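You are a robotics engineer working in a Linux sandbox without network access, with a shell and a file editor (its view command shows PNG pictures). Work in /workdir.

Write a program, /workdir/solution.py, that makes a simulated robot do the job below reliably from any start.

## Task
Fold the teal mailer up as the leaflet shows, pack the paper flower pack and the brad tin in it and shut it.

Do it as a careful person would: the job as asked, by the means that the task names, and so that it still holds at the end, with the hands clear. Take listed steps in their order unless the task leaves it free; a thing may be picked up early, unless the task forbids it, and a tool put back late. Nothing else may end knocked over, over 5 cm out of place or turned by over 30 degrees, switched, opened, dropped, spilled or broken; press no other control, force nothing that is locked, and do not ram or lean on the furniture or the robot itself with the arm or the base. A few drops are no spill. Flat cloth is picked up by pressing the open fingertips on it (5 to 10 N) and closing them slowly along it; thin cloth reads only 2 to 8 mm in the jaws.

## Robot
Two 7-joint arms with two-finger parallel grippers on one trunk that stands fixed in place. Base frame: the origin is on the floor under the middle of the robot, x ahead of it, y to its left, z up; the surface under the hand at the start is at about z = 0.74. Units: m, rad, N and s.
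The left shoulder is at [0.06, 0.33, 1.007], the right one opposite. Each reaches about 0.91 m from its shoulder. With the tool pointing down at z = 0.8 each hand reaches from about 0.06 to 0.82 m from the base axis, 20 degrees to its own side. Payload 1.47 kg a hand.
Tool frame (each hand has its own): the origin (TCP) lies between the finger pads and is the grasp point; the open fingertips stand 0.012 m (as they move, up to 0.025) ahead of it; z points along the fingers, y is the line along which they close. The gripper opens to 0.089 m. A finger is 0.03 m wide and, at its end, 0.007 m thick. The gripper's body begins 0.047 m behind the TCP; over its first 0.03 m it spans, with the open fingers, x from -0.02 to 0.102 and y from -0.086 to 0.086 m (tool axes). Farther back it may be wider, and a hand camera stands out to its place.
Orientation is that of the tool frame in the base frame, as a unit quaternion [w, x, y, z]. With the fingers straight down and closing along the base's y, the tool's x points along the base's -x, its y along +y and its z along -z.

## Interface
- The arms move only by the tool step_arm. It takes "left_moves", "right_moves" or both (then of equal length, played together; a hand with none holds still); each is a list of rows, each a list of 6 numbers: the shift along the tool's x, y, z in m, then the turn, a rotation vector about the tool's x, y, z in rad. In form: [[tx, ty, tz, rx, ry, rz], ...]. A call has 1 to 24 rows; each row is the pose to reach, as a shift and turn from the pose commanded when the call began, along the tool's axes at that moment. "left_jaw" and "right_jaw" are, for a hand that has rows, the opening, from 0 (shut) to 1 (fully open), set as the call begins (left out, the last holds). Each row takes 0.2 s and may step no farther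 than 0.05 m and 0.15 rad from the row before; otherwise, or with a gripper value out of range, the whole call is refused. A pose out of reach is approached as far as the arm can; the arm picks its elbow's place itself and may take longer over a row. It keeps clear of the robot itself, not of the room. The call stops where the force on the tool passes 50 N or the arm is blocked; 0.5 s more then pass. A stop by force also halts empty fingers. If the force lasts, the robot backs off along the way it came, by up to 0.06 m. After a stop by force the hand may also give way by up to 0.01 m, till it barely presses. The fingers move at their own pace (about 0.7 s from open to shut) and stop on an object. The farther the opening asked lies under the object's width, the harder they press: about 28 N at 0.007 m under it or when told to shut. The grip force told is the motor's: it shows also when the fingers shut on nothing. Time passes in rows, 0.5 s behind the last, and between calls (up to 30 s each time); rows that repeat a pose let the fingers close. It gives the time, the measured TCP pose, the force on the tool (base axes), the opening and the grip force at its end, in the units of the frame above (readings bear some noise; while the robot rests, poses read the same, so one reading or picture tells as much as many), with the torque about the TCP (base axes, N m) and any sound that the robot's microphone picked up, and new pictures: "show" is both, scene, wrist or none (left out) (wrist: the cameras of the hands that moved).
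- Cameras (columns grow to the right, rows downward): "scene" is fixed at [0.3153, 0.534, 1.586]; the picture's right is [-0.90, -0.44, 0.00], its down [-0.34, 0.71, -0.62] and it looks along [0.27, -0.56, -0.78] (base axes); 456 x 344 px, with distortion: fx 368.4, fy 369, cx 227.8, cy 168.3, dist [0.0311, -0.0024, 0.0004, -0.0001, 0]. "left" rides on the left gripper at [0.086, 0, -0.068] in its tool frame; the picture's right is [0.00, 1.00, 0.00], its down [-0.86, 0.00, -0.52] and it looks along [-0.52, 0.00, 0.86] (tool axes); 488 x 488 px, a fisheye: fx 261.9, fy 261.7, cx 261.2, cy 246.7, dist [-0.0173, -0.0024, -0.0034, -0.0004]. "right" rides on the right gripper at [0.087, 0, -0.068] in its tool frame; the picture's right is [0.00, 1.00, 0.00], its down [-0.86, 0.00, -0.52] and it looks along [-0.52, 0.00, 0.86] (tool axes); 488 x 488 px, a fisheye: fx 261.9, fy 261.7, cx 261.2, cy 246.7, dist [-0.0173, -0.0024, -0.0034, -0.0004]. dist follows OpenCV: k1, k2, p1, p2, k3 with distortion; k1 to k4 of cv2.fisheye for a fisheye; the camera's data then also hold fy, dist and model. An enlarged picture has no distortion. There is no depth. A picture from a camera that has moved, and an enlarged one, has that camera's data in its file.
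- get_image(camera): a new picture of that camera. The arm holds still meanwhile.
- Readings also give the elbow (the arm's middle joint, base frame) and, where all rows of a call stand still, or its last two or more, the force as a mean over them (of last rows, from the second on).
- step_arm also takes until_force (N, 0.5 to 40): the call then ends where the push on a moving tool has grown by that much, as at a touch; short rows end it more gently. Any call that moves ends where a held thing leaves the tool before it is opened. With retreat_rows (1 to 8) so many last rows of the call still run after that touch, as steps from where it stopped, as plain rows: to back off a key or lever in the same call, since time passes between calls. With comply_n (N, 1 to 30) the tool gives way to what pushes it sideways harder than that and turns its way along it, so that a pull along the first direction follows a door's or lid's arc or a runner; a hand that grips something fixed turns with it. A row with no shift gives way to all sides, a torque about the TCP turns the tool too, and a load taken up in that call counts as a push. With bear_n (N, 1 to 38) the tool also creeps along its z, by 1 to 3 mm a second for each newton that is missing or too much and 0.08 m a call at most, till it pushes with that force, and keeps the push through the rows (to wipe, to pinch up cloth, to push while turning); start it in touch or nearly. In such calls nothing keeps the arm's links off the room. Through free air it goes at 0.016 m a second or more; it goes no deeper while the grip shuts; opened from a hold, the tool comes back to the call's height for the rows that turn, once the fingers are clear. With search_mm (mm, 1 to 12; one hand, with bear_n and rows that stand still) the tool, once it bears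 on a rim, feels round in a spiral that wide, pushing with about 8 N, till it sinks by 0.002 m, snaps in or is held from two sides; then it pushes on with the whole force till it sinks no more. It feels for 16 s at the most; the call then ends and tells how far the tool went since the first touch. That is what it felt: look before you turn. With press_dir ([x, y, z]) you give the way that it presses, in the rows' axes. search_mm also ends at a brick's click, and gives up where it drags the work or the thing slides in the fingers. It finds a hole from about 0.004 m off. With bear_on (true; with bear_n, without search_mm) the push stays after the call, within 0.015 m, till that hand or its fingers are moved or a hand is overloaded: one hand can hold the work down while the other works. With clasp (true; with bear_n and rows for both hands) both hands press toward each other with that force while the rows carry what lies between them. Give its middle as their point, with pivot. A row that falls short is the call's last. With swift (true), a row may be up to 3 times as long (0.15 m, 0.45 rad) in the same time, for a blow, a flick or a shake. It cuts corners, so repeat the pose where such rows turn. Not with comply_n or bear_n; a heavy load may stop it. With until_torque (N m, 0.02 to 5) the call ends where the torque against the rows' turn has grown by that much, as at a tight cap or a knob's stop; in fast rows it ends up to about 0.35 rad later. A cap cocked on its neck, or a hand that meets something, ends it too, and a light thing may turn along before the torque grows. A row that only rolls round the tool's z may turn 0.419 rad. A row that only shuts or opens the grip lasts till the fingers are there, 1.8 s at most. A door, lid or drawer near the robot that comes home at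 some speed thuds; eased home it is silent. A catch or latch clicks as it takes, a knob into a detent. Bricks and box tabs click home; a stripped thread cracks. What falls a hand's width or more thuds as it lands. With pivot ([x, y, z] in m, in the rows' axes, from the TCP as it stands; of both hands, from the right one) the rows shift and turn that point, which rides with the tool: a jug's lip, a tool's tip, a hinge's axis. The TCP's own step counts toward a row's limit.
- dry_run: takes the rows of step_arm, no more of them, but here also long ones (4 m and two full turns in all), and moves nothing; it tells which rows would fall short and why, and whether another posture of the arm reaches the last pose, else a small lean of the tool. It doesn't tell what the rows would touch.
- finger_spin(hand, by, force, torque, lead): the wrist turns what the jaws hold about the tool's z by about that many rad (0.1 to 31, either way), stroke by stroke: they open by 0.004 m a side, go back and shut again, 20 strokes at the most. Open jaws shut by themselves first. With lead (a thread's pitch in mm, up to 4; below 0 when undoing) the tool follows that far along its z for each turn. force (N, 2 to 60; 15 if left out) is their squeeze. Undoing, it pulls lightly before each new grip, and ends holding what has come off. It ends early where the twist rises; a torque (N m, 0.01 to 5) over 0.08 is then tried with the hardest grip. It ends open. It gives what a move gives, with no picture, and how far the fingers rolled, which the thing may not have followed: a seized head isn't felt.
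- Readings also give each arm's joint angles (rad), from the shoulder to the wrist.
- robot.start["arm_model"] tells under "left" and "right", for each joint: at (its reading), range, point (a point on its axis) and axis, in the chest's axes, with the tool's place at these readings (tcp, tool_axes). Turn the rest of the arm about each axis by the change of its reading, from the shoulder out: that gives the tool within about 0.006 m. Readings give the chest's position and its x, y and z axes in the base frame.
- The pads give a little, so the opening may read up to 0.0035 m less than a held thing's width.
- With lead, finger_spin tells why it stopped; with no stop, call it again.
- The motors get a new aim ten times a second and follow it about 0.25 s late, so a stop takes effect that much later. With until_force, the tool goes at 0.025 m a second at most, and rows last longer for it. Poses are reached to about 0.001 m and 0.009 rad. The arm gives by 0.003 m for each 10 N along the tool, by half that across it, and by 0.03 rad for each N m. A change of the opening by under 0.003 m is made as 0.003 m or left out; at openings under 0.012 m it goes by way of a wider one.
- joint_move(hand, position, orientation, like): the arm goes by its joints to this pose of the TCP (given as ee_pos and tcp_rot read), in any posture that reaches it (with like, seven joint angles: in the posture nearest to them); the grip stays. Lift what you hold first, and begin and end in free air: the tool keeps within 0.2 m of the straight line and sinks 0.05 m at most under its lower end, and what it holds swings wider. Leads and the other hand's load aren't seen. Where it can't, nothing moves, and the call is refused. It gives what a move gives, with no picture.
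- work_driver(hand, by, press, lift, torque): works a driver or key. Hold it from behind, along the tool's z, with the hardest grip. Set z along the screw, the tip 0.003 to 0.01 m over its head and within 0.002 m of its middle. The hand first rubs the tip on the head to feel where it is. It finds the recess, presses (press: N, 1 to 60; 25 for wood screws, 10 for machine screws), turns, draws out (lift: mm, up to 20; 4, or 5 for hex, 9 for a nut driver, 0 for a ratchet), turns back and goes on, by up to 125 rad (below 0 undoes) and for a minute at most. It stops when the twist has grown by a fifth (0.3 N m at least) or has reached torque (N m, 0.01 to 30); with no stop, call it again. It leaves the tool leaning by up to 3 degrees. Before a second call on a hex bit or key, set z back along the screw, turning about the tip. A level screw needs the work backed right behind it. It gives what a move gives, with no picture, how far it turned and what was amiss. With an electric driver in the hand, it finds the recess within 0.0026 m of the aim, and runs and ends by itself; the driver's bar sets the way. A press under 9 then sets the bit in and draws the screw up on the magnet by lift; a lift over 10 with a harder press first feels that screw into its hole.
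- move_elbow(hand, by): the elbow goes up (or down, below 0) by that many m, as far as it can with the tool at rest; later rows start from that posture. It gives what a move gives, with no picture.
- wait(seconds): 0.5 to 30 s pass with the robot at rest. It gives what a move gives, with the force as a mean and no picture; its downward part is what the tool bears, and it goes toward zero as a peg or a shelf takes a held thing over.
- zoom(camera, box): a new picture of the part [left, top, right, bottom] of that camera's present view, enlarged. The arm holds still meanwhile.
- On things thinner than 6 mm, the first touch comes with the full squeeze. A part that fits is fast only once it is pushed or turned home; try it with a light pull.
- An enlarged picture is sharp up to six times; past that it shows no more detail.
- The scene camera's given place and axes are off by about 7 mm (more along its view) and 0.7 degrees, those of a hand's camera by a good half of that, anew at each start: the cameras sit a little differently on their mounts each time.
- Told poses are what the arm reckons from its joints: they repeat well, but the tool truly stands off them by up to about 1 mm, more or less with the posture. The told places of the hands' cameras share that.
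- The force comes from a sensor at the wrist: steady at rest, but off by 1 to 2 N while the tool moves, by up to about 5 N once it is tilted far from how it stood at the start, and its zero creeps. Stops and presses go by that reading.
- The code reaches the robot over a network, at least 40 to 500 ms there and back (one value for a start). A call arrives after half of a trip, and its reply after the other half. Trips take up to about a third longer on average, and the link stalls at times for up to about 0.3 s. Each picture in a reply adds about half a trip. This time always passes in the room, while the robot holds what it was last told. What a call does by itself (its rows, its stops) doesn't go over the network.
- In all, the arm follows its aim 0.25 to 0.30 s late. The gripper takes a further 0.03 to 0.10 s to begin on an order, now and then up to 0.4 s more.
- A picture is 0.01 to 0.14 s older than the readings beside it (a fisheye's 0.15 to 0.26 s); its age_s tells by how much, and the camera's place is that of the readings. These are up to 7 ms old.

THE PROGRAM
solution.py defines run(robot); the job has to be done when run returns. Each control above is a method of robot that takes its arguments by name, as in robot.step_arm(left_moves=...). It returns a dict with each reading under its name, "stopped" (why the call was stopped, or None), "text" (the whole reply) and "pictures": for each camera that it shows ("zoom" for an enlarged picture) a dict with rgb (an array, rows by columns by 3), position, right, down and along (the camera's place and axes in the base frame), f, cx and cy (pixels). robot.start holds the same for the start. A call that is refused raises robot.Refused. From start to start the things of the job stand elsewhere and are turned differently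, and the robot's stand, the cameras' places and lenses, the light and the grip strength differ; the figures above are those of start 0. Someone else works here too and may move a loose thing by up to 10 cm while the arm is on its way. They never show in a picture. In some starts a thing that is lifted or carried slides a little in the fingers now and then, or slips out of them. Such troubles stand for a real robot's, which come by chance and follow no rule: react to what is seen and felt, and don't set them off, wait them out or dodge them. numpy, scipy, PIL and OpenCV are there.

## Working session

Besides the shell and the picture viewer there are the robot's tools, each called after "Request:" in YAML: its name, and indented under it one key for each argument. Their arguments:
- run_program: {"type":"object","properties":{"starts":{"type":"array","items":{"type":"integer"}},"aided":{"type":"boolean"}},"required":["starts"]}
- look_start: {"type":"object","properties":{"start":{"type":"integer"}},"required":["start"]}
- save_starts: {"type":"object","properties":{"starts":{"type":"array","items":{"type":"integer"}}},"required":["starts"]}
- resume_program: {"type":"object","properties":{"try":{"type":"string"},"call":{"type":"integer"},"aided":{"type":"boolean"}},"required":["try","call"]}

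Start 0 reads:
time: 0.0
left_ee_pos: [0.4117, 0.2111, 1.0588]
left_tcp_rot: [0.0, 0.0, 1.0, 0.0]
left_wrist_force: [0.0, 0.0, 0.0]
left_torque: [0.0, 0.0, 0.0]
left_finger_gap: 0.0888
left_grasp_force: 0.1
left_joint angles: [0.656, -0.382, -0.271, 2.14, -0.101, 1.374, -2.719]
left_elbow: [0.019, 0.3791, 1.2981]
right_ee_pos: [0.4282, -0.1756, 1.0183]
right_tcp_rot: [0.0, -0.001, 1.0, 0.0]
right_wrist_force: [0.0, 0.0, 0.0]
right_torque: [0.0, 0.0, 0.0]
right_finger_gap: 0.0888
right_grasp_force: 0.2
right_joint angles: [1.435, -0.449, -0.876, 2.154, -0.353, 1.304, -2.436]
right_elbow: [0.0871, -0.431, 1.2861]
chest position: [0.0001, -0.0, 1.0069]
chest axes: [[1.0, 0.0004, 0.0], [-0.0004, 1.0, 0.0], [0.0, 0.0, 1.0]]
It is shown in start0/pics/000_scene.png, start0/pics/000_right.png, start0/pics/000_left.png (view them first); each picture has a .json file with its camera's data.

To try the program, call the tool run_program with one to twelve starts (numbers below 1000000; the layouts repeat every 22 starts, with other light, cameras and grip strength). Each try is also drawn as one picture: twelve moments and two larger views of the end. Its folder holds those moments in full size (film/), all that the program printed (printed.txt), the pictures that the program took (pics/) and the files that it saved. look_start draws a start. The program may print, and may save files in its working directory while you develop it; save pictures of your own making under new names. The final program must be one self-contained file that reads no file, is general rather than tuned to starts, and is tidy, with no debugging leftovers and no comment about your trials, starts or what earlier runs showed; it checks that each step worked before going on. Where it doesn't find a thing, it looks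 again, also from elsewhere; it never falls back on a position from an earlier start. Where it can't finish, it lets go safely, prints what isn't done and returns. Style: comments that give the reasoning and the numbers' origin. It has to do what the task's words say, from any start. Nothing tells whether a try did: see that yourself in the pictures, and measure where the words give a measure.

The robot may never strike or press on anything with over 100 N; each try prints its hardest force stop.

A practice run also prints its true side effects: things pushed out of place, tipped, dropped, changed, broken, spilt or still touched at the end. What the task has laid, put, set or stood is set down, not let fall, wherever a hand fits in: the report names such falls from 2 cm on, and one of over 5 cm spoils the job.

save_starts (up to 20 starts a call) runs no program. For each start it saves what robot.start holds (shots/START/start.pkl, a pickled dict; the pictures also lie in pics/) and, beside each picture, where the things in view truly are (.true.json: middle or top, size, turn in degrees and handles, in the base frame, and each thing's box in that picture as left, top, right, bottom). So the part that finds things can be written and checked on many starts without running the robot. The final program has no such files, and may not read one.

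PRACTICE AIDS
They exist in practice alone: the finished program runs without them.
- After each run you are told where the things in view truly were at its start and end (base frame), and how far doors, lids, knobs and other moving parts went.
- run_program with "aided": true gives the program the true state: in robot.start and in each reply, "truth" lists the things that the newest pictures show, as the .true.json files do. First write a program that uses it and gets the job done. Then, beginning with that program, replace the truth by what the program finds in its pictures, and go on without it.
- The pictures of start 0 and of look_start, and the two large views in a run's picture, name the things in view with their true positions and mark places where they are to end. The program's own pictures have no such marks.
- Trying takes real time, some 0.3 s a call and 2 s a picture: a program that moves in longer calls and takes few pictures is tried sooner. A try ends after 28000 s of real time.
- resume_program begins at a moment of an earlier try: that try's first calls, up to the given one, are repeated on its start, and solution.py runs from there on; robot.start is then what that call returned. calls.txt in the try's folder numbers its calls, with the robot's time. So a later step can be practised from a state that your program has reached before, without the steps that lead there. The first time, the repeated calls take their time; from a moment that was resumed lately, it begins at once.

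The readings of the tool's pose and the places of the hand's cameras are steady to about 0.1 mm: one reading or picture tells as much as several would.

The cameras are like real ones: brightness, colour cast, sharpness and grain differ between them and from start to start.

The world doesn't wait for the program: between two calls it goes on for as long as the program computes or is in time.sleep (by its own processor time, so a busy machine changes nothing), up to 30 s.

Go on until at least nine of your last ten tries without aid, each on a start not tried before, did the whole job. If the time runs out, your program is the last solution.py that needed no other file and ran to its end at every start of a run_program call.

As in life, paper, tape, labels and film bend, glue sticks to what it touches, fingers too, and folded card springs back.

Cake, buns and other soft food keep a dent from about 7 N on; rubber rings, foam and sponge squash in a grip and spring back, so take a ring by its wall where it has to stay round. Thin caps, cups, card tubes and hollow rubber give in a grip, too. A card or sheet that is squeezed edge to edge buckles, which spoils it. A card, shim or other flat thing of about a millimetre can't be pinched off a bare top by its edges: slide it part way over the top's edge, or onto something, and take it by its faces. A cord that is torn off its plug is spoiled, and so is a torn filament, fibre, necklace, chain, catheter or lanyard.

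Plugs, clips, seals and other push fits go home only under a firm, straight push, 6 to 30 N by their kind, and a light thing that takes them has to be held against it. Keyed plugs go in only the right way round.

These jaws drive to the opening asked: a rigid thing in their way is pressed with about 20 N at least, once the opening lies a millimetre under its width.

```bash
cd /workdir; ls -laR . | head -60; cat start0/pics/*.json; nproc; free -g; python3 -V
```

```text
.:
total 16
drwxr-xr-x  4 agent agent 4096 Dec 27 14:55 .
drwxr-xr-x 22 root  root  4096 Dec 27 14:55 ..
drwxr-xr-x  2 agent agent 4096 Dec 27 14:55 pics
drwxr-xr-x  3 agent agent 4096 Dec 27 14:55 start0

./pics:
total 8
drwxr-xr-x 2 agent agent 4096 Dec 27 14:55 .
drwxr-xr-x 4 agent agent 4096 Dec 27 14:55 ..

./start0:
total 12
drwxr-xr-x 3 agent agent 4096 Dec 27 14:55 .
drwxr-xr-x 4 agent agent 4096 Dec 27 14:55 ..
drwxr-xr-x 2 agent agent 4096 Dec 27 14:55 pics

./start0/pics:
total 860
drwxr-xr-x 2 agent agent   4096 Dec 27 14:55 .
drwxr-xr-x 3 agent agent   4096 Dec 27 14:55 ..
-rw-r--r-- 1 agent agent    276 Jan  1  1970 000_left.json
-rw-r--r-- 1 agent agent 311544 Jan  1  1970 000_left.png
-rw-r--r-- 1 agent agent    274 Jan  1  1970 000_right.json
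-rw-r--r-- 1 agent agent 336366 Jan  1  1970 000_right.png
-rw-r--r-- 1 agent agent    276 Jan  1  1970 000_scene.json
-rw-r--r-- 1 agent agent 204298 Jan  1  1970 000_scene.png
{"position": [0.3253, 0.2112, 1.1255], "right": [0.0008, 1.0, -0.0001], "down": [0.8571, -0.0006, 0.5151], "along": [0.5151, -0.0005, -0.8571], "f": 261.9, "cx": 261.2, "cy": 246.7, "fy": 261.7, "dist": [-0.0173, -0.0024, -0.0034, -0.0004], "model": "fisheye", "age_s": 0.201}{"position": [0.3418, -0.1756, 1.086], "right": [-0.0002, 1.0, 0.0001], "down": [0.8565, 0.0001, 0.5162], "along": [0.5162, 0.0002, -0.8565], "f": 261.9, "cx": 261.2, "cy": 246.7, "fy": 261.7, "dist": [-0.0173, -0.0024, -0.0034, -0.0004], "model": "fisheye", "age_s": 0.191}{"position": [0.3153, 0.534, 1.586], "right": [-0.8992, -0.4376, 0.0], "down": [-0.3433, 0.7055, -0.6201], "along": [0.2713, -0.5575, -0.7846], "f": 368.4, "cx": 227.8, "cy": 168.3, "fy": 369.0, "dist": [0.0311, -0.0024, 0.0004, -0.0001, 0], "model": "radial", "age_s": 0.102}2
               total        used        free      shared  buff/cache   available
Mem:               3           0           3           0           0           3
Swap:              0           0           0
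Python 3.13.15
```

View /workdir/start0/pics/000_scene.png

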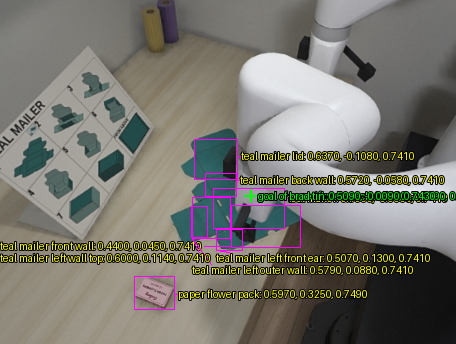

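View /workdir/start0/pics/000_left.png

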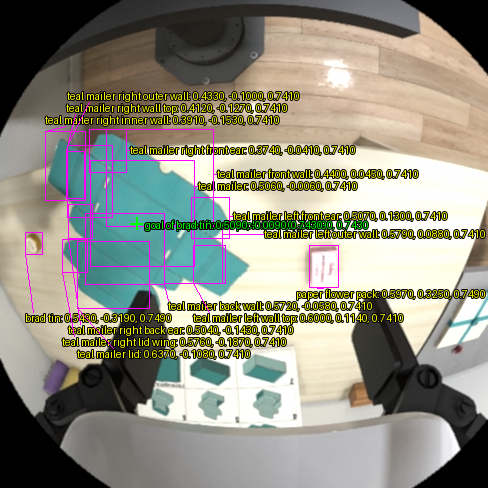

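View /workdir/start0/pics/000_right.png

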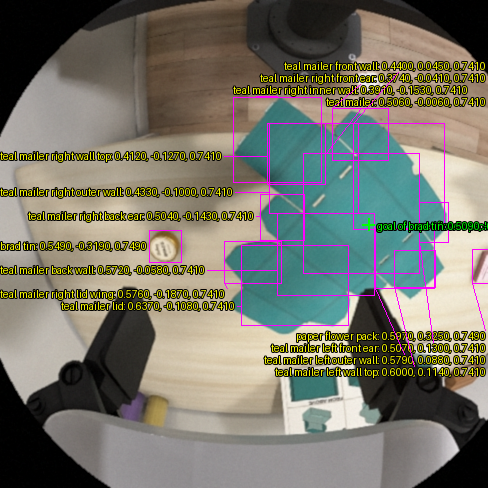

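Request:
save_starts:
  starts: [0,1,2,3,4,5,6,7,8,9,10,11,12,13,14,15,16,17,18,19]

```text
shots/0: start.pkl, pics/000_scene.true.json, pics/000_right.true.json, pics/000_left.true.json
shots/1: start.pkl, pics/000_scene.true.json, pics/000_right.true.json, pics/000_left.true.json
shots/2: start.pkl, pics/000_scene.true.json, pics/000_right.true.json, pics/000_left.true.json
shots/3: start.pkl, pics/000_scene.true.json, pics/000_right.true.json, pics/000_left.true.json
shots/4: start.pkl, pics/000_scene.true.json, pics/000_right.true.json, pics/000_left.true.json
shots/5: start.pkl, pics/000_scene.true.json, pics/000_right.true.json, pics/000_left.true.json
shots/6: start.pkl, pics/000_scene.true.json, pics/000_right.true.json, pics/000_left.true.json
shots/7: start.pkl, pics/000_scene.true.json, pics/000_right.true.json, pics/000_left.true.json
shots/8: start.pkl, pics/000_scene.true.json, pics/000_right.true.json, pics/000_left.true.json
shots/9: start.pkl, pics/000_scene.true.json, pics/000_right.true.json, pics/000_left.true.json
shots/10: start.pkl, pics/000_scene.true.json, pics/000_right.true.json, pics/000_left.true.json
shots/11: start.pkl, pics/000_scene.true.json, pics/000_right.true.json, pics/000_left.true.json
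shots/12: start.pkl, pics/000_scene.true.json, pics/000_right.true.json, pics/000_left.true.json
shots/13: start.pkl, pics/000_scene.true.json, pics/000_right.true.json, pics/000_left.true.json
shots/14: start.pkl, pics/000_scene.true.json, pics/000_right.true.json, pics/000_left.true.json
shots/15: start.pkl, pics/000_scene.true.json, pics/000_right.true.json, pics/000_left.true.json
shots/16: start.pkl, pics/000_scene.true.json, pics/000_right.true.json, pics/000_left.true.json
shots/17: start.pkl, pics/000_scene.true.json, pics/000_right.true.json, pics/000_left.true.json
shots/18: start.pkl, pics/000_scene.true.json, pics/000_right.true.json, pics/000_left.true.json
shots/19: start.pkl, pics/000_scene.true.json, pics/000_right.true.json, pics/000_left.true.json
```

Request:
save_starts:
  starts: [20,21]

```text
shots/20: start.pkl, pics/000_scene.true.json, pics/000_right.true.json, pics/000_left.true.json
shots/21: start.pkl, pics/000_scene.true.json, pics/000_right.true.json, pics/000_left.true.json
```

```bash
cd /workdir; ls -R shots/0; for c in scene left right; do cat shots/0/pics/000_$c.true.json; echo; done; python3 -c "
import pickle
d=pickle.load(open('shots/0/start.pkl','rb'))
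for k,v in d.items():
    if k=='pictures':
        for c,p in v.items(): print(c,{kk:(vv if kk!='rgb' else vv.shape) for kk,vv in p.items()})
    else: print(k,repr(v))
"; pip list 2>/dev/null
```

```text
shots/0:
pics
start.pkl

shots/0/pics:
000_left.json
000_left.png
000_left.true.json
000_right.json
000_right.png
000_right.true.json
000_scene.json
000_scene.png
000_scene.true.json
{"time_s": 0.0, "things": [{"name": "teal mailer", "centre": [0.506, -0.006, 0.741], "size": [0.176, 0.107, 0.003], "yaw": -128.0, "tilt": 0, "foot_top_z": [0.74, 0.743], "box": [213, 188, 284, 228]}, {"name": "paper flower pack", "centre": [0.597, 0.325, 0.749], "size": [0.075, 0.046, 0.018], "yaw": 5.0, "tilt": 0, "foot_top_z": [0.74, 0.758], "box": [134, 276, 174, 309]}, {"name": "teal mailer inside", "top": [0.509, -0.009, 0.743], "size": [0.132, 0.08], "yaw": -128.0}, {"name": "brad tin", "centre": [0.549, -0.319, 0.749], "size": [0.049, 0.049, 0.018], "yaw": -174.0, "tilt": 0, "foot_top_z": [0.74, 0.758]}, {"name": "teal mailer right inner wall", "centre": [0.391, -0.153, 0.741], "handles": [[0.378, -0.171, 0.741]], "moves": "turns", "axis": [-0.79, 0.61, 0.0], "pivot": [0.41, -0.129, 0.741], "now": 0.0, "shut_open": [90.0, 0.0]}, {"name": "teal mailer right wall top", "centre": [0.412, -0.127, 0.741], "moves": "turns", "axis": [-0.79, 0.61, 0.0], "pivot": [0.414, -0.124, 0.741], "now": 0.0, "shut_open": [90.0, 0.0]}, {"name": "teal mailer right outer wall", "centre": [0.433, -0.1, 0.741], "moves": "turns", "axis": [-0.79, 0.61, 0.0], "pivot": [0.451, -0.076, 0.741], "now": -0.0, "shut_open": [90.0, 0.0]}, {"name": "teal mailer right back ear", "centre": [0.504, -0.143, 0.741], "handles": [[0.49, -0.154, 0.741]], "moves": "turns", "axis": [-0.79, 0.61, 0.0], "pivot": [0.52, -0.125,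 0.741], "now": 0.0, "shut_open": [90.0, 0.0]}, {"name": "teal mailer right front ear", "centre": [0.374, -0.041, 0.741], "handles": [[0.366, -0.058, 0.741]], "moves": "turns", "axis": [-0.79, 0.61, 0.0], "pivot": [0.387, -0.021, 0.741], "now": -0.0, "shut_open": [90.0, 0.0]}, {"name": "teal mailer right lid wing", "centre": [0.576, -0.187, 0.741], "handles": [[0.571, -0.211, 0.741]], "moves": "turns", "axis": [-0.79, 0.61, 0.0], "pivot": [0.588, -0.168, 0.741], "now": 0.0, "shut_open": [90.0, 0.0]}, {"name": "teal mailer back wall", "centre": [0.572, -0.058, 0.741], "moves": "turns", "axis": [-0.61, -0.79, 0.0], "pivot": [0.548, -0.039, 0.741], "now": -0.0, "shut_open": [90.0, 0.0], "box": [205, 173, 236, 196]}, {"name": "teal mailer left front ear", "centre": [0.507, 0.13, 0.741], "handles": [[0.521, 0.142, 0.741]], "moves": "turns", "axis": [0.79, -0.61, 0.0], "pivot": [0.491, 0.113, 0.741], "now": -0.0, "shut_open": [90.0, 0.0], "box": [216, 229, 242, 250]}, {"name": "teal mailer lid", "centre": [0.637, -0.108, 0.741], "moves": "turns", "axis": [-0.61, -0.79, 0.0], "pivot": [0.596, -0.077, 0.741], "now": -0.0, "shut_open": [90.0, 0.0], "box": [194, 139, 237, 179]}, {"name": "teal mailer front wall", "centre": [0.44, 0.045, 0.741], "moves": "turns", "axis": [0.61, 0.79, 0.0], "pivot": [0.463, 0.027, 0.741], "now": 0.0, "shut_open": [90.0, 0.0], "box": [231, 205, 300, 247]}, {"name": "teal mailer left outer wall", "centre": [0.579, 0.088, 0.741], "moves": "turns", "axis": [0.79, -0.61, 0.0], "pivot": [0.56, 0.063, 0.741], "now": -0.0, "shut_open": [90.0, 0.0], "box": [192, 197, 230, 238]}, {"name": "teal mailer left wall top", "centre": [0.6, 0.114, 0.741], "moves": "turns", "axis": [0.79, -0.61, 0.0], "pivot": [0.597, 0.112, 0.741], "now": 0.0, "shut_open": [90.0, 0.0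], "box": [191, 206, 207, 237]}]}
{"time_s": 0.0, "things": [{"name": "teal mailer", "centre": [0.506, -0.006, 0.741], "size": [0.176, 0.107, 0.003], "yaw": -128.0, "tilt": 0, "foot_top_z": [0.74, 0.743], "box": [90, 160, 194, 266]}, {"name": "paper flower pack", "centre": [0.597, 0.325, 0.749], "size": [0.075, 0.046, 0.018], "yaw": 5.0, "tilt": 0, "foot_top_z": [0.74, 0.758], "box": [309, 245, 338, 287]}, {"name": "teal mailer inside", "top": [0.509, -0.009, 0.743], "size": [0.132, 0.08], "yaw": -128.0}, {"name": "brad tin", "centre": [0.549, -0.319, 0.749], "size": [0.049, 0.049, 0.018], "yaw": -174.0, "tilt": 0, "foot_top_z": [0.74, 0.758], "box": [25, 232, 42, 254]}, {"name": "teal mailer right inner wall", "centre": [0.391, -0.153, 0.741], "handles": [[0.378, -0.171, 0.741]], "moves": "turns", "axis": [-0.79, 0.61, 0.0], "pivot": [0.41, -0.129, 0.741], "now": 0.0, "shut_open": [90.0, 0.0], "box": [45, 131, 85, 200]}, {"name": "teal mailer right wall top", "centre": [0.412, -0.127, 0.741], "moves": "turns", "axis": [-0.79, 0.61, 0.0], "pivot": [0.414, -0.124, 0.741], "now": 0.0, "shut_open": [90.0, 0.0], "box": [66, 151, 84, 198]}, {"name": "teal mailer right outer wall", "centre": [0.433, -0.1, 0.741], "moves": "turns", "axis": [-0.79, 0.61, 0.0], "pivot": [0.451, -0.076, 0.741], "now": -0.0, "shut_open": [90.0, 0.0], "box": [67, 145, 112, 217]}, {"name": "teal mailer right back ear", "centre": [0.504, -0.143, 0.741], "handles": [[0.49, -0.154, 0.741]], "moves": "turns", "axis": [-0.79, 0.61, 0.0], "pivot": [0.52, -0.125, 0.741], "now": 0.0, "shut_open": [90.0, 0.0], "box": [68, 204, 92, 238]}, {"name": "teal mailer right front ear", "centre": [0.374, -0.041, 0.741], "handles": [[0.366, -0.058, 0.741]], "moves": "turns", "axis": [-0.79, 0.61, 0.0], "pivot": [0.387,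 -0.021, 0.741], "now": -0.0, "shut_open": [90.0, 0.0], "box": [89, 129, 126, 172]}, {"name": "teal mailer right lid wing", "centre": [0.576, -0.187, 0.741], "handles": [[0.571, -0.211, 0.741]], "moves": "turns", "axis": [-0.79, 0.61, 0.0], "pivot": [0.588, -0.168, 0.741], "now": 0.0, "shut_open": [90.0, 0.0], "box": [62, 239, 87, 272]}, {"name": "teal mailer back wall", "centre": [0.572, -0.058, 0.741], "moves": "turns", "axis": [-0.61, -0.79, 0.0], "pivot": [0.548, -0.039, 0.741], "now": -0.0, "shut_open": [90.0, 0.0], "box": [85, 213, 164, 284]}, {"name": "teal mailer left front ear", "centre": [0.507, 0.13, 0.741], "handles": [[0.521, 0.142, 0.741]], "moves": "turns", "axis": [0.79, -0.61, 0.0], "pivot": [0.491, 0.113, 0.741], "now": -0.0, "shut_open": [90.0, 0.0], "box": [191, 197, 229, 238]}, {"name": "teal mailer lid", "centre": [0.637, -0.108, 0.741], "moves": "turns", "axis": [-0.61, -0.79, 0.0], "pivot": [0.596, -0.077, 0.741], "now": -0.0, "shut_open": [90.0, 0.0], "box": [77, 241, 149, 308]}, {"name": "teal mailer front wall", "centre": [0.44, 0.045, 0.741], "moves": "turns", "axis": [0.61, 0.79, 0.0], "pivot": [0.463, 0.027, 0.741], "now": 0.0, "shut_open": [90.0, 0.0], "box": [106, 129, 213, 226]}, {"name": "teal mailer left outer wall", "centre": [0.579, 0.088, 0.741], "moves": "turns", "axis": [0.79, -0.61, 0.0], "pivot": [0.56, 0.063, 0.741], "now": -0.0, "shut_open": [90.0, 0.0], "box": [164, 224, 222, 283]}, {"name": "teal mailer left wall top", "centre": [0.6, 0.114, 0.741], "moves": "turns", "axis": [0.79, -0.61, 0.0], "pivot": [0.597, 0.112, 0.741], "now": 0.0, "shut_open": [90.0, 0.0], "box": [193, 245, 225, 283]}]}
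{"time_s": 0.0, "things": [{"name": "teal mailer", "centre": [0.506, -0.006, 0.741], "size": [0.176, 0.107, 0.003], "yaw": -128.0, "tilt": 0, "foot_top_z": [0.74, 0.743], "box": [303, 153, 419, 273]}, {"name": "paper flower pack", "centre": [0.597, 0.325, 0.749], "size": [0.075, 0.046, 0.018], "yaw": 5.0, "tilt": 0, "foot_top_z": [0.74, 0.758], "box": [472, 249, 498, 283]}, {"name": "teal mailer inside", "top": [0.509, -0.009, 0.743], "size": [0.132, 0.08], "yaw": -128.0}, {"name": "brad tin", "centre": [0.549, -0.319, 0.749], "size": [0.049, 0.049, 0.018], "yaw": -174.0, "tilt": 0, "foot_top_z": [0.74, 0.758], "box": [149, 230, 181, 262]}, {"name": "teal mailer right inner wall", "centre": [0.391, -0.153, 0.741], "handles": [[0.378, -0.171, 0.741]], "moves": "turns", "axis": [-0.79, 0.61, 0.0], "pivot": [0.41, -0.129, 0.741], "now": 0.0, "shut_open": [90.0, 0.0], "box": [233, 97, 321, 182]}, {"name": "teal mailer right wall top", "centre": [0.412, -0.127, 0.741], "moves": "turns", "axis": [-0.79, 0.61, 0.0], "pivot": [0.414, -0.124, 0.741], "now": 0.0, "shut_open": [90.0, 0.0], "box": [267, 123, 325, 184]}, {"name": "teal mailer right outer wall", "centre": [0.433, -0.1, 0.741], "moves": "turns", "axis": [-0.79, 0.61, 0.0], "pivot": [0.451, -0.076, 0.741], "now": -0.0, "shut_open": [90.0, 0.0], "box": [269, 123, 358, 213]}, {"name": "teal mailer right back ear", "centre": [0.504, -0.143, 0.741], "handles": [[0.49, -0.154, 0.741]], "moves": "turns", "axis": [-0.79, 0.61, 0.0], "pivot": [0.52, -0.125, 0.741], "now": 0.0, "shut_open": [90.0, 0.0], "box": [260, 194, 304, 240]}, {"name": "teal mailer right front ear", "centre": [0.374, -0.041, 0.741], "handles": [[0.366, -0.058, 0.741]], "moves": "turns", "axis": [-0.79, 0.61, 0.0], "pivot": [0.387, -0.021, 0.741], "now": -0.0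, "shut_open": [90.0, 0.0], "box": [332, 108, 388, 160]}, {"name": "teal mailer right lid wing", "centre": [0.576, -0.187, 0.741], "handles": [[0.571, -0.211, 0.741]], "moves": "turns", "axis": [-0.79, 0.61, 0.0], "pivot": [0.588, -0.168, 0.741], "now": 0.0, "shut_open": [90.0, 0.0], "box": [224, 241, 281, 283]}, {"name": "teal mailer back wall", "centre": [0.572, -0.058, 0.741], "moves": "turns", "axis": [-0.61, -0.79, 0.0], "pivot": [0.548, -0.039, 0.741], "now": -0.0, "shut_open": [90.0, 0.0], "box": [277, 213, 374, 295]}, {"name": "teal mailer left front ear", "centre": [0.507, 0.13, 0.741], "handles": [[0.521, 0.142, 0.741]], "moves": "turns", "axis": [0.79, -0.61, 0.0], "pivot": [0.491, 0.113, 0.741], "now": -0.0, "shut_open": [90.0, 0.0], "box": [419, 202, 448, 242]}, {"name": "teal mailer lid", "centre": [0.637, -0.108, 0.741], "moves": "turns", "axis": [-0.61, -0.79, 0.0], "pivot": [0.596, -0.077, 0.741], "now": -0.0, "shut_open": [90.0, 0.0], "box": [241, 245, 348, 325]}, {"name": "teal mailer front wall", "centre": [0.44, 0.045, 0.741], "moves": "turns", "axis": [0.61, 0.79, 0.0], "pivot": [0.463, 0.027, 0.741], "now": 0.0, "shut_open": [90.0, 0.0], "box": [353, 123, 444, 229]}, {"name": "teal mailer left outer wall", "centre": [0.579, 0.088, 0.741], "moves": "turns", "axis": [0.79, -0.61, 0.0], "pivot": [0.56, 0.063, 0.741], "now": -0.0, "shut_open": [90.0, 0.0], "box": [375, 228, 434, 288]}, {"name": "teal mailer left wall top", "centre": [0.6, 0.114, 0.741], "moves": "turns", "axis": [0.79, -0.61, 0.0], "pivot": [0.597, 0.112, 0.741], "now": 0.0, "shut_open": [90.0, 0.0], "box": [394, 250, 435, 287]}]}
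stopped None
text 'time: 0.0\nleft_ee_pos: [0.4117, 0.2111, 1.0588]\nleft_tcp_rot: [0.0, 0.0, 1.0, 0.0]\nleft_wrist_force: [0.0, 0.0, 0.0]\nleft_torque: [0.0, 0.0, 0.0]\nleft_finger_gap: 0.0888\nleft_grasp_force: 0.1\nleft_joint angles: [0.656, -0.382, -0.271, 2.14, -0.101, 1.374, -2.719]\nleft_elbow: [0.019, 0.3791, 1.2981]\nright_ee_pos: [0.4282, -0.1756, 1.0183]\nright_tcp_rot: [0.0, -0.001, 1.0, 0.0]\nright_wrist_force: [0.0, 0.0, 0.0]\nright_torque: [0.0, 0.0, 0.0]\nright_finger_gap: 0.0888\nright_grasp_force: 0.2\nright_joint angles: [1.435, -0.449, -0.876, 2.154, -0.353, 1.304, -2.436]\nright_elbow: [0.0871, -0.431, 1.2861]\nchest position: [0.0001, -0.0, 1.0069]\nchest axes: [[1.0, 0.0004, 0.0], [-0.0004, 1.0, 0.0], [0.0, 0.0, 1.0]]'
time 0.0
left_ee_pos [0.4117, 0.2111, 1.0588]
left_tcp_rot [0.0, 0.0, 1.0, 0.0]
left_wrist_force [0.0, 0.0, 0.0]
left_torque [0.0, 0.0, 0.0]
left_finger_gap 0.0888
left_grasp_force 0.1
left_joint angles [0.656, -0.382, -0.271, 2.14, -0.101, 1.374, -2.719]
left_elbow [0.019, 0.3791, 1.2981]
right_ee_pos [0.4282, -0.1756, 1.0183]
right_tcp_rot [0.0, -0.001, 1.0, 0.0]
right_wrist_force [0.0, 0.0, 0.0]
right_torque [0.0, 0.0, 0.0]
right_finger_gap 0.0888
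right_grasp_force 0.2
right_joint angles [1.435, -0.449, -0.876, 2.154, -0.353, 1.304, -2.436]
right_elbow [0.0871, -0.431, 1.2861]
chest position [0.0001, -0.0, 1.0069]
chest axes [[1.0, 0.0004, 0.0], [-0.0004, 1.0, 0.0], [0.0, 0.0, 1.0]]
scene {'position': array([0.3153, 0.534 , 1.586 ]), 'right': array([-0.8992, -0.4376,  0.    ]), 'down': array([-0.3433,  0.7055, -0.6201]), 'along': array([ 0.2713, -0.5575, -0.7846]), 'f': 368.4, 'cx': 227.8, 'cy': 168.3, 'fy': 369.0, 'dist': array([ 0.0311, -0.0024,  0.0004, -0.0001,  0.    ]), 'model': 'radial', 'age_s': 0.102, 'rgb': (344, 456, 3)}
right {'position': array([ 0.3418, -0.1756,  1.086 ]), 'right': array([-2.e-04,  1.e+00,  1.e-04]), 'down': array([8.565e-01, 1.000e-04, 5.162e-01]), 'along': array([ 5.162e-01,  2.000e-04, -8.565e-01]), 'f': 261.9, 'cx': 261.2, 'cy': 246.7, 'fy': 261.7, 'dist': array([-0.0173, -0.0024, -0.0034, -0.0004]), 'model': 'fisheye', 'age_s': 0.191, 'rgb': (488, 488, 3)}
left {'position': array([0.3253, 0.2112, 1.1255]), 'right': array([ 8.e-04,  1.e+00, -1.e-04]), 'down': array([ 8.571e-01, -6.000e-04,  5.151e-01]), 'along': array([ 5.151e-01, -5.000e-04, -8.571e-01]), 'f': 261.9, 'cx': 261.2, 'cy': 246.7, 'fy': 261.7, 'dist': array([-0.0173, -0.0024, -0.0034, -0.0004]), 'model': 'fisheye', 'age_s': 0.201, 'rgb': (488, 488, 3)}
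arm_model {'left': {'at': [0.65555, -0.38135, -0.27122, 2.13925, -0.10158, 1.37288, -2.71852], 'range': [[-3.05433, 3.05433], [-2.02458, 2.05949], [-3.05433, 3.05433], [-0.05236, 3.15905], [-3.05433, 3.05433], [-1.65806, 3.10669], [-3.05433, 3.05433]], 'point': [[0.06, 0.33, 0.0], [0.06, 0.33, 0.0], [-0.0265, 0.3965, 0.272], [0.0193, 0.379, 0.2908], [0.3426, 0.2421, 0.2988], [0.3426, 0.2421, 0.2988], [0.4118, 0.2109, 0.2017]], 'axis': [[0.0, 0.0, -1.0], [0.6095, 0.7928, 0.0], [0.2951, -0.2269, -0.9282], [0.3901, 0.9153, -0.0997], [-0.8939, 0.4025, 0.1974], [0.4105, 0.9119, -0.0003], [0.0007, 0.0, 1.0]], 'slides': [False, False, False, False, False, False, False], 'tcp': [0.4117, 0.2109, 0.0519], 'tool_axes': [[-1.0, -0.0001, 0.0007], [-0.0001, 1.0, 0.0], [-0.0007, 0.0, -1.0]]}, 'right': {'at': [1.43396, -0.44838, -0.87668, 2.15374, -0.35308, 1.30324, -2.43631], 'range': [[-3.05433, 3.05433], [-2.02458, 2.05949], [-3.05433, 3.05433], [-0.05236, 3.15905], [-3.05433, 3.05433], [-1.65806, 3.10669], [-3.05433, 3.05433]], 'point': [[0.06, -0.33, 0.0], [0.06, -0.33, 0.0], [0.0427, -0.4558, 0.264], [0.0868, -0.4314, 0.2786], [0.3702, -0.225, 0.2582], [0.3702, -0.225, 0.2582], [0.428, -0.1757, 0.1611]], 'axis': [[0.0, 0.0, 1.0], [-0.9906, 0.1364, 0.0], [-0.0592, -0.4295, 0.9011], [-0.5392, 0.7735, 0.3333], [0.734, 0.6256, -0.2645], [-0.6487, 0.761, -0.0002], [0.0001, -0.0002, -1.0]], 'slides': [False, False, False, False, False, False, False], 'tcp': [0.428, -0.1758, 0.0113], 'tool_axes': [[-1.0, -0.0007, -0.0001], [-0.0007, 1.0, -0.0002], [0.0001, -0.0002, -1.0]]}}
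```

```bash
cd /workdir; python3 -m pip list 2>/dev/null; python3 -c "import mujoco" ; python3 -c "import matplotlib"; python3 -c "import cv2,scipy,numpy;print(cv2.__version__,scipy.__version__,numpy.__version__)"
mkdir -p w; cat > w/summ.py <<'E'
import json,pickle,numpy as np
from PIL import Image
for s in range(22):
    T={}
    for c in ('scene','left','right'):
        for t in json.load(open(f'shots/{s}/pics/000_{c}.true.json'))['things']: T[t['name']]=t
    d=pickle.load(open(f'shots/{s}/start.pkl','rb'))
    print(s,d['left_ee_pos'],d['right_ee_pos'],d['chest position'],d['pictures']['scene']['position'])
    for n in T:
        if not n.startswith('teal mailer ') or 'inside' in n:
            t=T[n];print('    ',n,t.get('centre',t.get('top')),t['size'],t['yaw'])
for c,(w,h) in (('scene',(456,344)),('right',(488,488)),('left',(488,488))):
  for k in range(2):
    im=Image.new('RGB',(w*4,h*3))
    for i,s in enumerate(range(k*12,min(22,k*12+12))):
        im.paste(Image.open(f'shots/{s}/pics/000_{c}.png'),(w*(i%4),h*(i//4)))
    im.save(f'w/m_{c}{k}.png')
E
python3 w/summ.py
```

```text
4.12.0 1.16.1 2.3.5
0 [0.4117, 0.2111, 1.0588] [0.4282, -0.1756, 1.0183] [0.0001, -0.0, 1.0069] [0.3153 0.534  1.586 ]
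     teal mailer [0.506, -0.006, 0.741] [0.176, 0.107, 0.003] -128.0
     paper flower pack [0.597, 0.325, 0.749] [0.075, 0.046, 0.018] 5.0
     teal mailer inside [0.509, -0.009, 0.743] [0.132, 0.08] -128.0
     brad tin [0.549, -0.319, 0.749] [0.049, 0.049, 0.018] -174.0
1 [0.4722, 0.6409, 1.0455] [0.323, -0.6316, 0.9771] [0.0001, -0.0001, 1.007] [-0.5107  1.6267  2.272 ]
     teal mailer [0.594, -0.072, 0.741] [0.176, 0.107, 0.003] -82.0
     paper flower pack [0.668, 0.239, 0.749] [0.075, 0.046, 0.018] -163.0
     teal mailer inside [0.598, -0.072, 0.743] [0.132, 0.08] -82.0
     brad tin [0.671, -0.35, 0.749] [0.049, 0.049, 0.018] 155.0
2 [0.4354, 0.1563, 1.0525] [0.2493, -0.5545, 1.0314] [-0.0002, -0.0, 1.0071] [-0.1545  1.1334  1.9402]
     teal mailer [0.536, -0.095, 0.741] [0.176, 0.107, 0.003] -91.0
     paper flower pack [0.587, 0.312, 0.749] [0.075, 0.046, 0.018] -121.0
     teal mailer inside [0.54, -0.095, 0.743] [0.132, 0.08] -91.0
     brad tin [0.602, -0.366, 0.749] [0.049, 0.049, 0.018] 33.0
3 [0.454, 0.0883, 1.0378] [0.4468, -0.368, 1.002] [0.0001, -0.0001, 1.0071] [ 0.4244 -0.3329  1.7254]
     teal mailer [0.556, -0.164, 0.741] [0.176, 0.107, 0.003] -101.0
     paper flower pack [0.634, 0.274, 0.749] [0.075, 0.046, 0.018] -11.0
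     teal mailer inside [0.56, -0.164, 0.743] [0.132, 0.08] -101.0
     brad tin [0.655, -0.373, 0.749] [0.049, 0.049, 0.018] 40.0
4 [0.5148, 0.1955, 0.9787] [0.3835, -0.2596, 1.0826] [-0.0, 0.0001, 1.0071] [0.3756 0.9157 1.5968]
     teal mailer [0.553, -0.062, 0.741] [0.176, 0.107, 0.003] -104.0
     paper flower pack [0.612, 0.23, 0.749] [0.075, 0.046, 0.018] 126.0
     teal mailer inside [0.557, -0.063, 0.743] [0.132, 0.08] -104.0
     brad tin [0.639, -0.376, 0.749] [0.049, 0.049, 0.018] -65.0
5 [0.4471, 0.2041, 0.9868] [0.3533, -0.6028, 1.0131] [-0.0, 0.0, 1.0069] [-0.0505  0.9796  2.0127]
     teal mailer [0.485, 0.025, 0.741] [0.176, 0.107, 0.003] -62.0
     paper flower pack [0.522, 0.246, 0.749] [0.075, 0.046, 0.018] 61.0
     teal mailer inside [0.488, 0.027, 0.743] [0.132, 0.08] -62.0
     brad tin [0.56, -0.325, 0.749] [0.049, 0.049, 0.018] -125.0
6 [0.3081, 0.6451, 1.0797] [0.4519, -0.0993, 1.0064] [-0.0001, -0.0, 1.007] [0.3176 0.8153 1.6614]
     teal mailer [0.585, 0.125, 0.741] [0.176, 0.107, 0.003] -60.0
     paper flower pack [0.625, 0.369, 0.749] [0.075, 0.046, 0.018] 77.0
     teal mailer inside [0.588, 0.127, 0.743] [0.132, 0.08] -60.0
     brad tin [0.651, -0.276, 0.749] [0.049, 0.049, 0.018] -106.0
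7 [0.4484, 0.113, 0.9734] [0.4209, -0.1932, 1.0801] [0.0001, -0.0001, 1.0069] [0.1947 0.6334 1.3434]
     teal mailer [0.551, -0.014, 0.741] [0.176, 0.107, 0.003] -106.0
     paper flower pack [0.539, 0.272, 0.749] [0.075, 0.046, 0.018] -165.0
     teal mailer inside [0.555, -0.015, 0.743] [0.132, 0.08] -106.0
     brad tin [0.574, -0.402, 0.749] [0.049, 0.049, 0.018] -27.0
8 [0.4267, 0.1792, 1.0169] [0.4856, -0.221, 0.998] [0.0002, 0.0, 1.007] [0.335  0.9424 1.7899]
     teal mailer [0.51, -0.024, 0.741] [0.176, 0.107, 0.003] -82.0
     paper flower pack [0.509, 0.353, 0.749] [0.075, 0.046, 0.018] -17.0
     teal mailer inside [0.514, -0.024, 0.743] [0.132, 0.08] -82.0
     brad tin [0.579, -0.312, 0.749] [0.049, 0.049, 0.018] 151.0
9 [0.5514, 0.3157, 1.0235] [0.4386, -0.1479, 1.0372] [-0.0, 0.0002, 1.0069] [0.5516 0.9921 1.7094]
     teal mailer [0.598, 0.081, 0.741] [0.176, 0.107, 0.003] -57.0
     paper flower pack [0.664, 0.335, 0.749] [0.075, 0.046, 0.018] -37.0
     teal mailer inside [0.601, 0.083, 0.743] [0.132, 0.08] -57.0
     brad tin [0.628, -0.219, 0.749] [0.049, 0.049, 0.018] -178.0
10 [0.5466, 0.3275, 1.0131] [0.3798, -0.094, 1.0628] [0.0, 0.0001, 1.007] [0.1158 0.4196 1.636 ]
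     teal mailer [0.461, 0.081, 0.741] [0.176, 0.107, 0.003] -77.0
     paper flower pack [0.538, 0.397, 0.749] [0.075, 0.046, 0.018] -59.0
     teal mailer inside [0.465, 0.082, 0.743] [0.132, 0.08] -77.0
     brad tin [0.489, -0.297, 0.749] [0.049, 0.049, 0.018] -149.0
11 [0.3901, 0.0348, 1.0587] [0.3817, -0.2622, 1.0629] [-0.0001, 0.0001, 1.007] [0.4814 0.5469 1.4243]
     teal mailer [0.491, -0.131, 0.741] [0.176, 0.107, 0.003] -90.0
     paper flower pack [0.537, 0.154, 0.749] [0.075, 0.046, 0.018] 13.0
     teal mailer inside [0.495, -0.131, 0.743] [0.132, 0.08] -90.0
     brad tin [0.531, -0.4, 0.749] [0.049, 0.049, 0.018] -105.0
12 [0.4727, 0.6396, 0.9991] [0.3226, -0.6326, 1.0292] [-0.0001, 0.0001, 1.007] [0.0825 0.6299 1.7223]
     teal mailer [0.595, -0.079, 0.741] [0.176, 0.107, 0.003] -94.0
     paper flower pack [0.592, 0.265, 0.749] [0.075, 0.046, 0.018] -92.0
     teal mailer inside [0.599, -0.08, 0.743] [0.132, 0.08] -94.0
     brad tin [0.676, -0.352, 0.749] [0.049, 0.049, 0.018] -164.0
13 [0.4746, 0.2454, 0.976] [0.4714, -0.265, 0.9816] [0.0, -0.0001, 1.0069] [0.4468 0.7696 1.3854]
     teal mailer [0.536, -0.007, 0.741] [0.176, 0.107, 0.003] -84.0
     paper flower pack [0.558, 0.322, 0.749] [0.075, 0.046, 0.018] 82.0
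     teal mailer inside [0.54, -0.007, 0.743] [0.132, 0.08] -84.0
     brad tin [0.56, -0.358, 0.749] [0.049, 0.049, 0.018] 81.0
14 [0.4162, 0.2025, 1.0693] [0.6144, -0.2048, 0.9757] [0.0, -0.0001, 1.0071] [0.533  0.6562 1.5251]
     teal mailer [0.595, 0.042, 0.741] [0.176, 0.107, 0.003] -96.0
     paper flower pack [0.651, 0.362, 0.749] [0.075, 0.046, 0.018] 169.0
     teal mailer inside [0.599, 0.041, 0.743] [0.132, 0.08] -96.0
     brad tin [0.676, -0.166, 0.749] [0.049, 0.049, 0.018] -83.0
15 [0.3896, 0.0386, 1.0837] [0.4564, -0.3488, 1.0227] [0.0001, -0.0, 1.007] [0.4084 0.3748 1.6003]
     teal mailer [0.581, -0.195, 0.741] [0.176, 0.107, 0.003] -89.0
     paper flower pack [0.658, 0.215, 0.749] [0.075, 0.046, 0.018] -37.0
     teal mailer inside [0.585, -0.195, 0.743] [0.132, 0.08] -89.0
     brad tin [0.657, -0.461, 0.749] [0.049, 0.049, 0.018] 10.0
16 [0.4679, 0.6457, 0.993] [0.3271, -0.6285, 1.0779] [0.0001, 0.0, 1.0071] [-0.1643  0.3555  1.6889]
     teal mailer [0.554, -0.067, 0.741] [0.176, 0.107, 0.003] -101.0
     paper flower pack [0.607, 0.25, 0.749] [0.075, 0.046, 0.018] -109.0
     teal mailer inside [0.558, -0.068, 0.743] [0.132, 0.08] -101.0
     brad tin [0.677, -0.317, 0.749] [0.049, 0.049, 0.018] -123.0
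17 [0.3858, 0.0665, 1.0793] [0.3799, -0.3755, 1.0587] [0.0001, -0.0001, 1.0068] [0.4644 0.6262 1.4435]
     teal mailer [0.565, -0.209, 0.741] [0.176, 0.107, 0.003] -72.0
     paper flower pack [0.541, 0.163, 0.749] [0.075, 0.046, 0.018] 57.0
     teal mailer inside [0.568, -0.208, 0.743] [0.132, 0.08] -72.0
     brad tin [0.546, -0.395, 0.749] [0.049, 0.049, 0.018] -18.0
18 [0.4033, 0.2257, 1.0591] [0.4348, -0.1593, 1.0475] [-0.0001, -0.0, 1.007] [0.5694 0.7736 1.3508]
     teal mailer [0.517, 0.052, 0.741] [0.176, 0.107, 0.003] -97.0
     paper flower pack [0.622, 0.33, 0.749] [0.075, 0.046, 0.018] -96.0
     teal mailer inside [0.521, 0.052, 0.743] [0.132, 0.08] -97.0
     brad tin [0.558, -0.286, 0.749] [0.049, 0.049, 0.018] -112.0
19 [0.3338, 0.6224, 1.0535] [0.3711, -0.5823, 1.03] [-0.0, 0.0001, 1.007] [0.0567 0.6271 1.6724]
     teal mailer [0.613, 0.073, 0.741] [0.176, 0.107, 0.003] -68.0
     paper flower pack [0.646, 0.316, 0.749] [0.075, 0.046, 0.018] -109.0
     teal mailer inside [0.617, 0.074, 0.743] [0.132, 0.08] -68.0
     brad tin [0.66, -0.322, 0.749] [0.049, 0.049, 0.018] -154.0
20 [0.3696, 0.1294, 1.0773] [0.4853, -0.2623, 0.9875] [-0.0001, 0.0001, 1.007] [0.0408 0.8325 2.1823]
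     teal mailer [0.488, -0.071, 0.741] [0.176, 0.107, 0.003] -91.0
     paper flower pack [0.5, 0.263, 0.749] [0.075, 0.046, 0.018] 114.0
     teal mailer inside [0.492, -0.071, 0.743] [0.132, 0.08] -91.0
     brad tin [0.573, -0.391, 0.749] [0.049, 0.049, 0.018] -13.0
21 [0.4626, -0.001, 0.9864] [0.4404, -0.3837, 1.0042] [0.0, 0.0, 1.007] [-0.1159 -0.5058  1.4216]
     teal mailer [0.531, -0.203, 0.741] [0.176, 0.107, 0.003] -129.0
     paper flower pack [0.49, 0.183, 0.749] [0.075, 0.046, 0.018] 43.0
     teal mailer inside [0.534, -0.206, 0.743] [0.132, 0.08] -129.0
     brad tin [0.563, -0.444, 0.749] [0.049, 0.049, 0.018] 137.0Traceback (most recent call last):
  File "<string>", line 1, in <module>
    import matplotlib
ModuleNotFoundError: No module named 'matplotlib'
```

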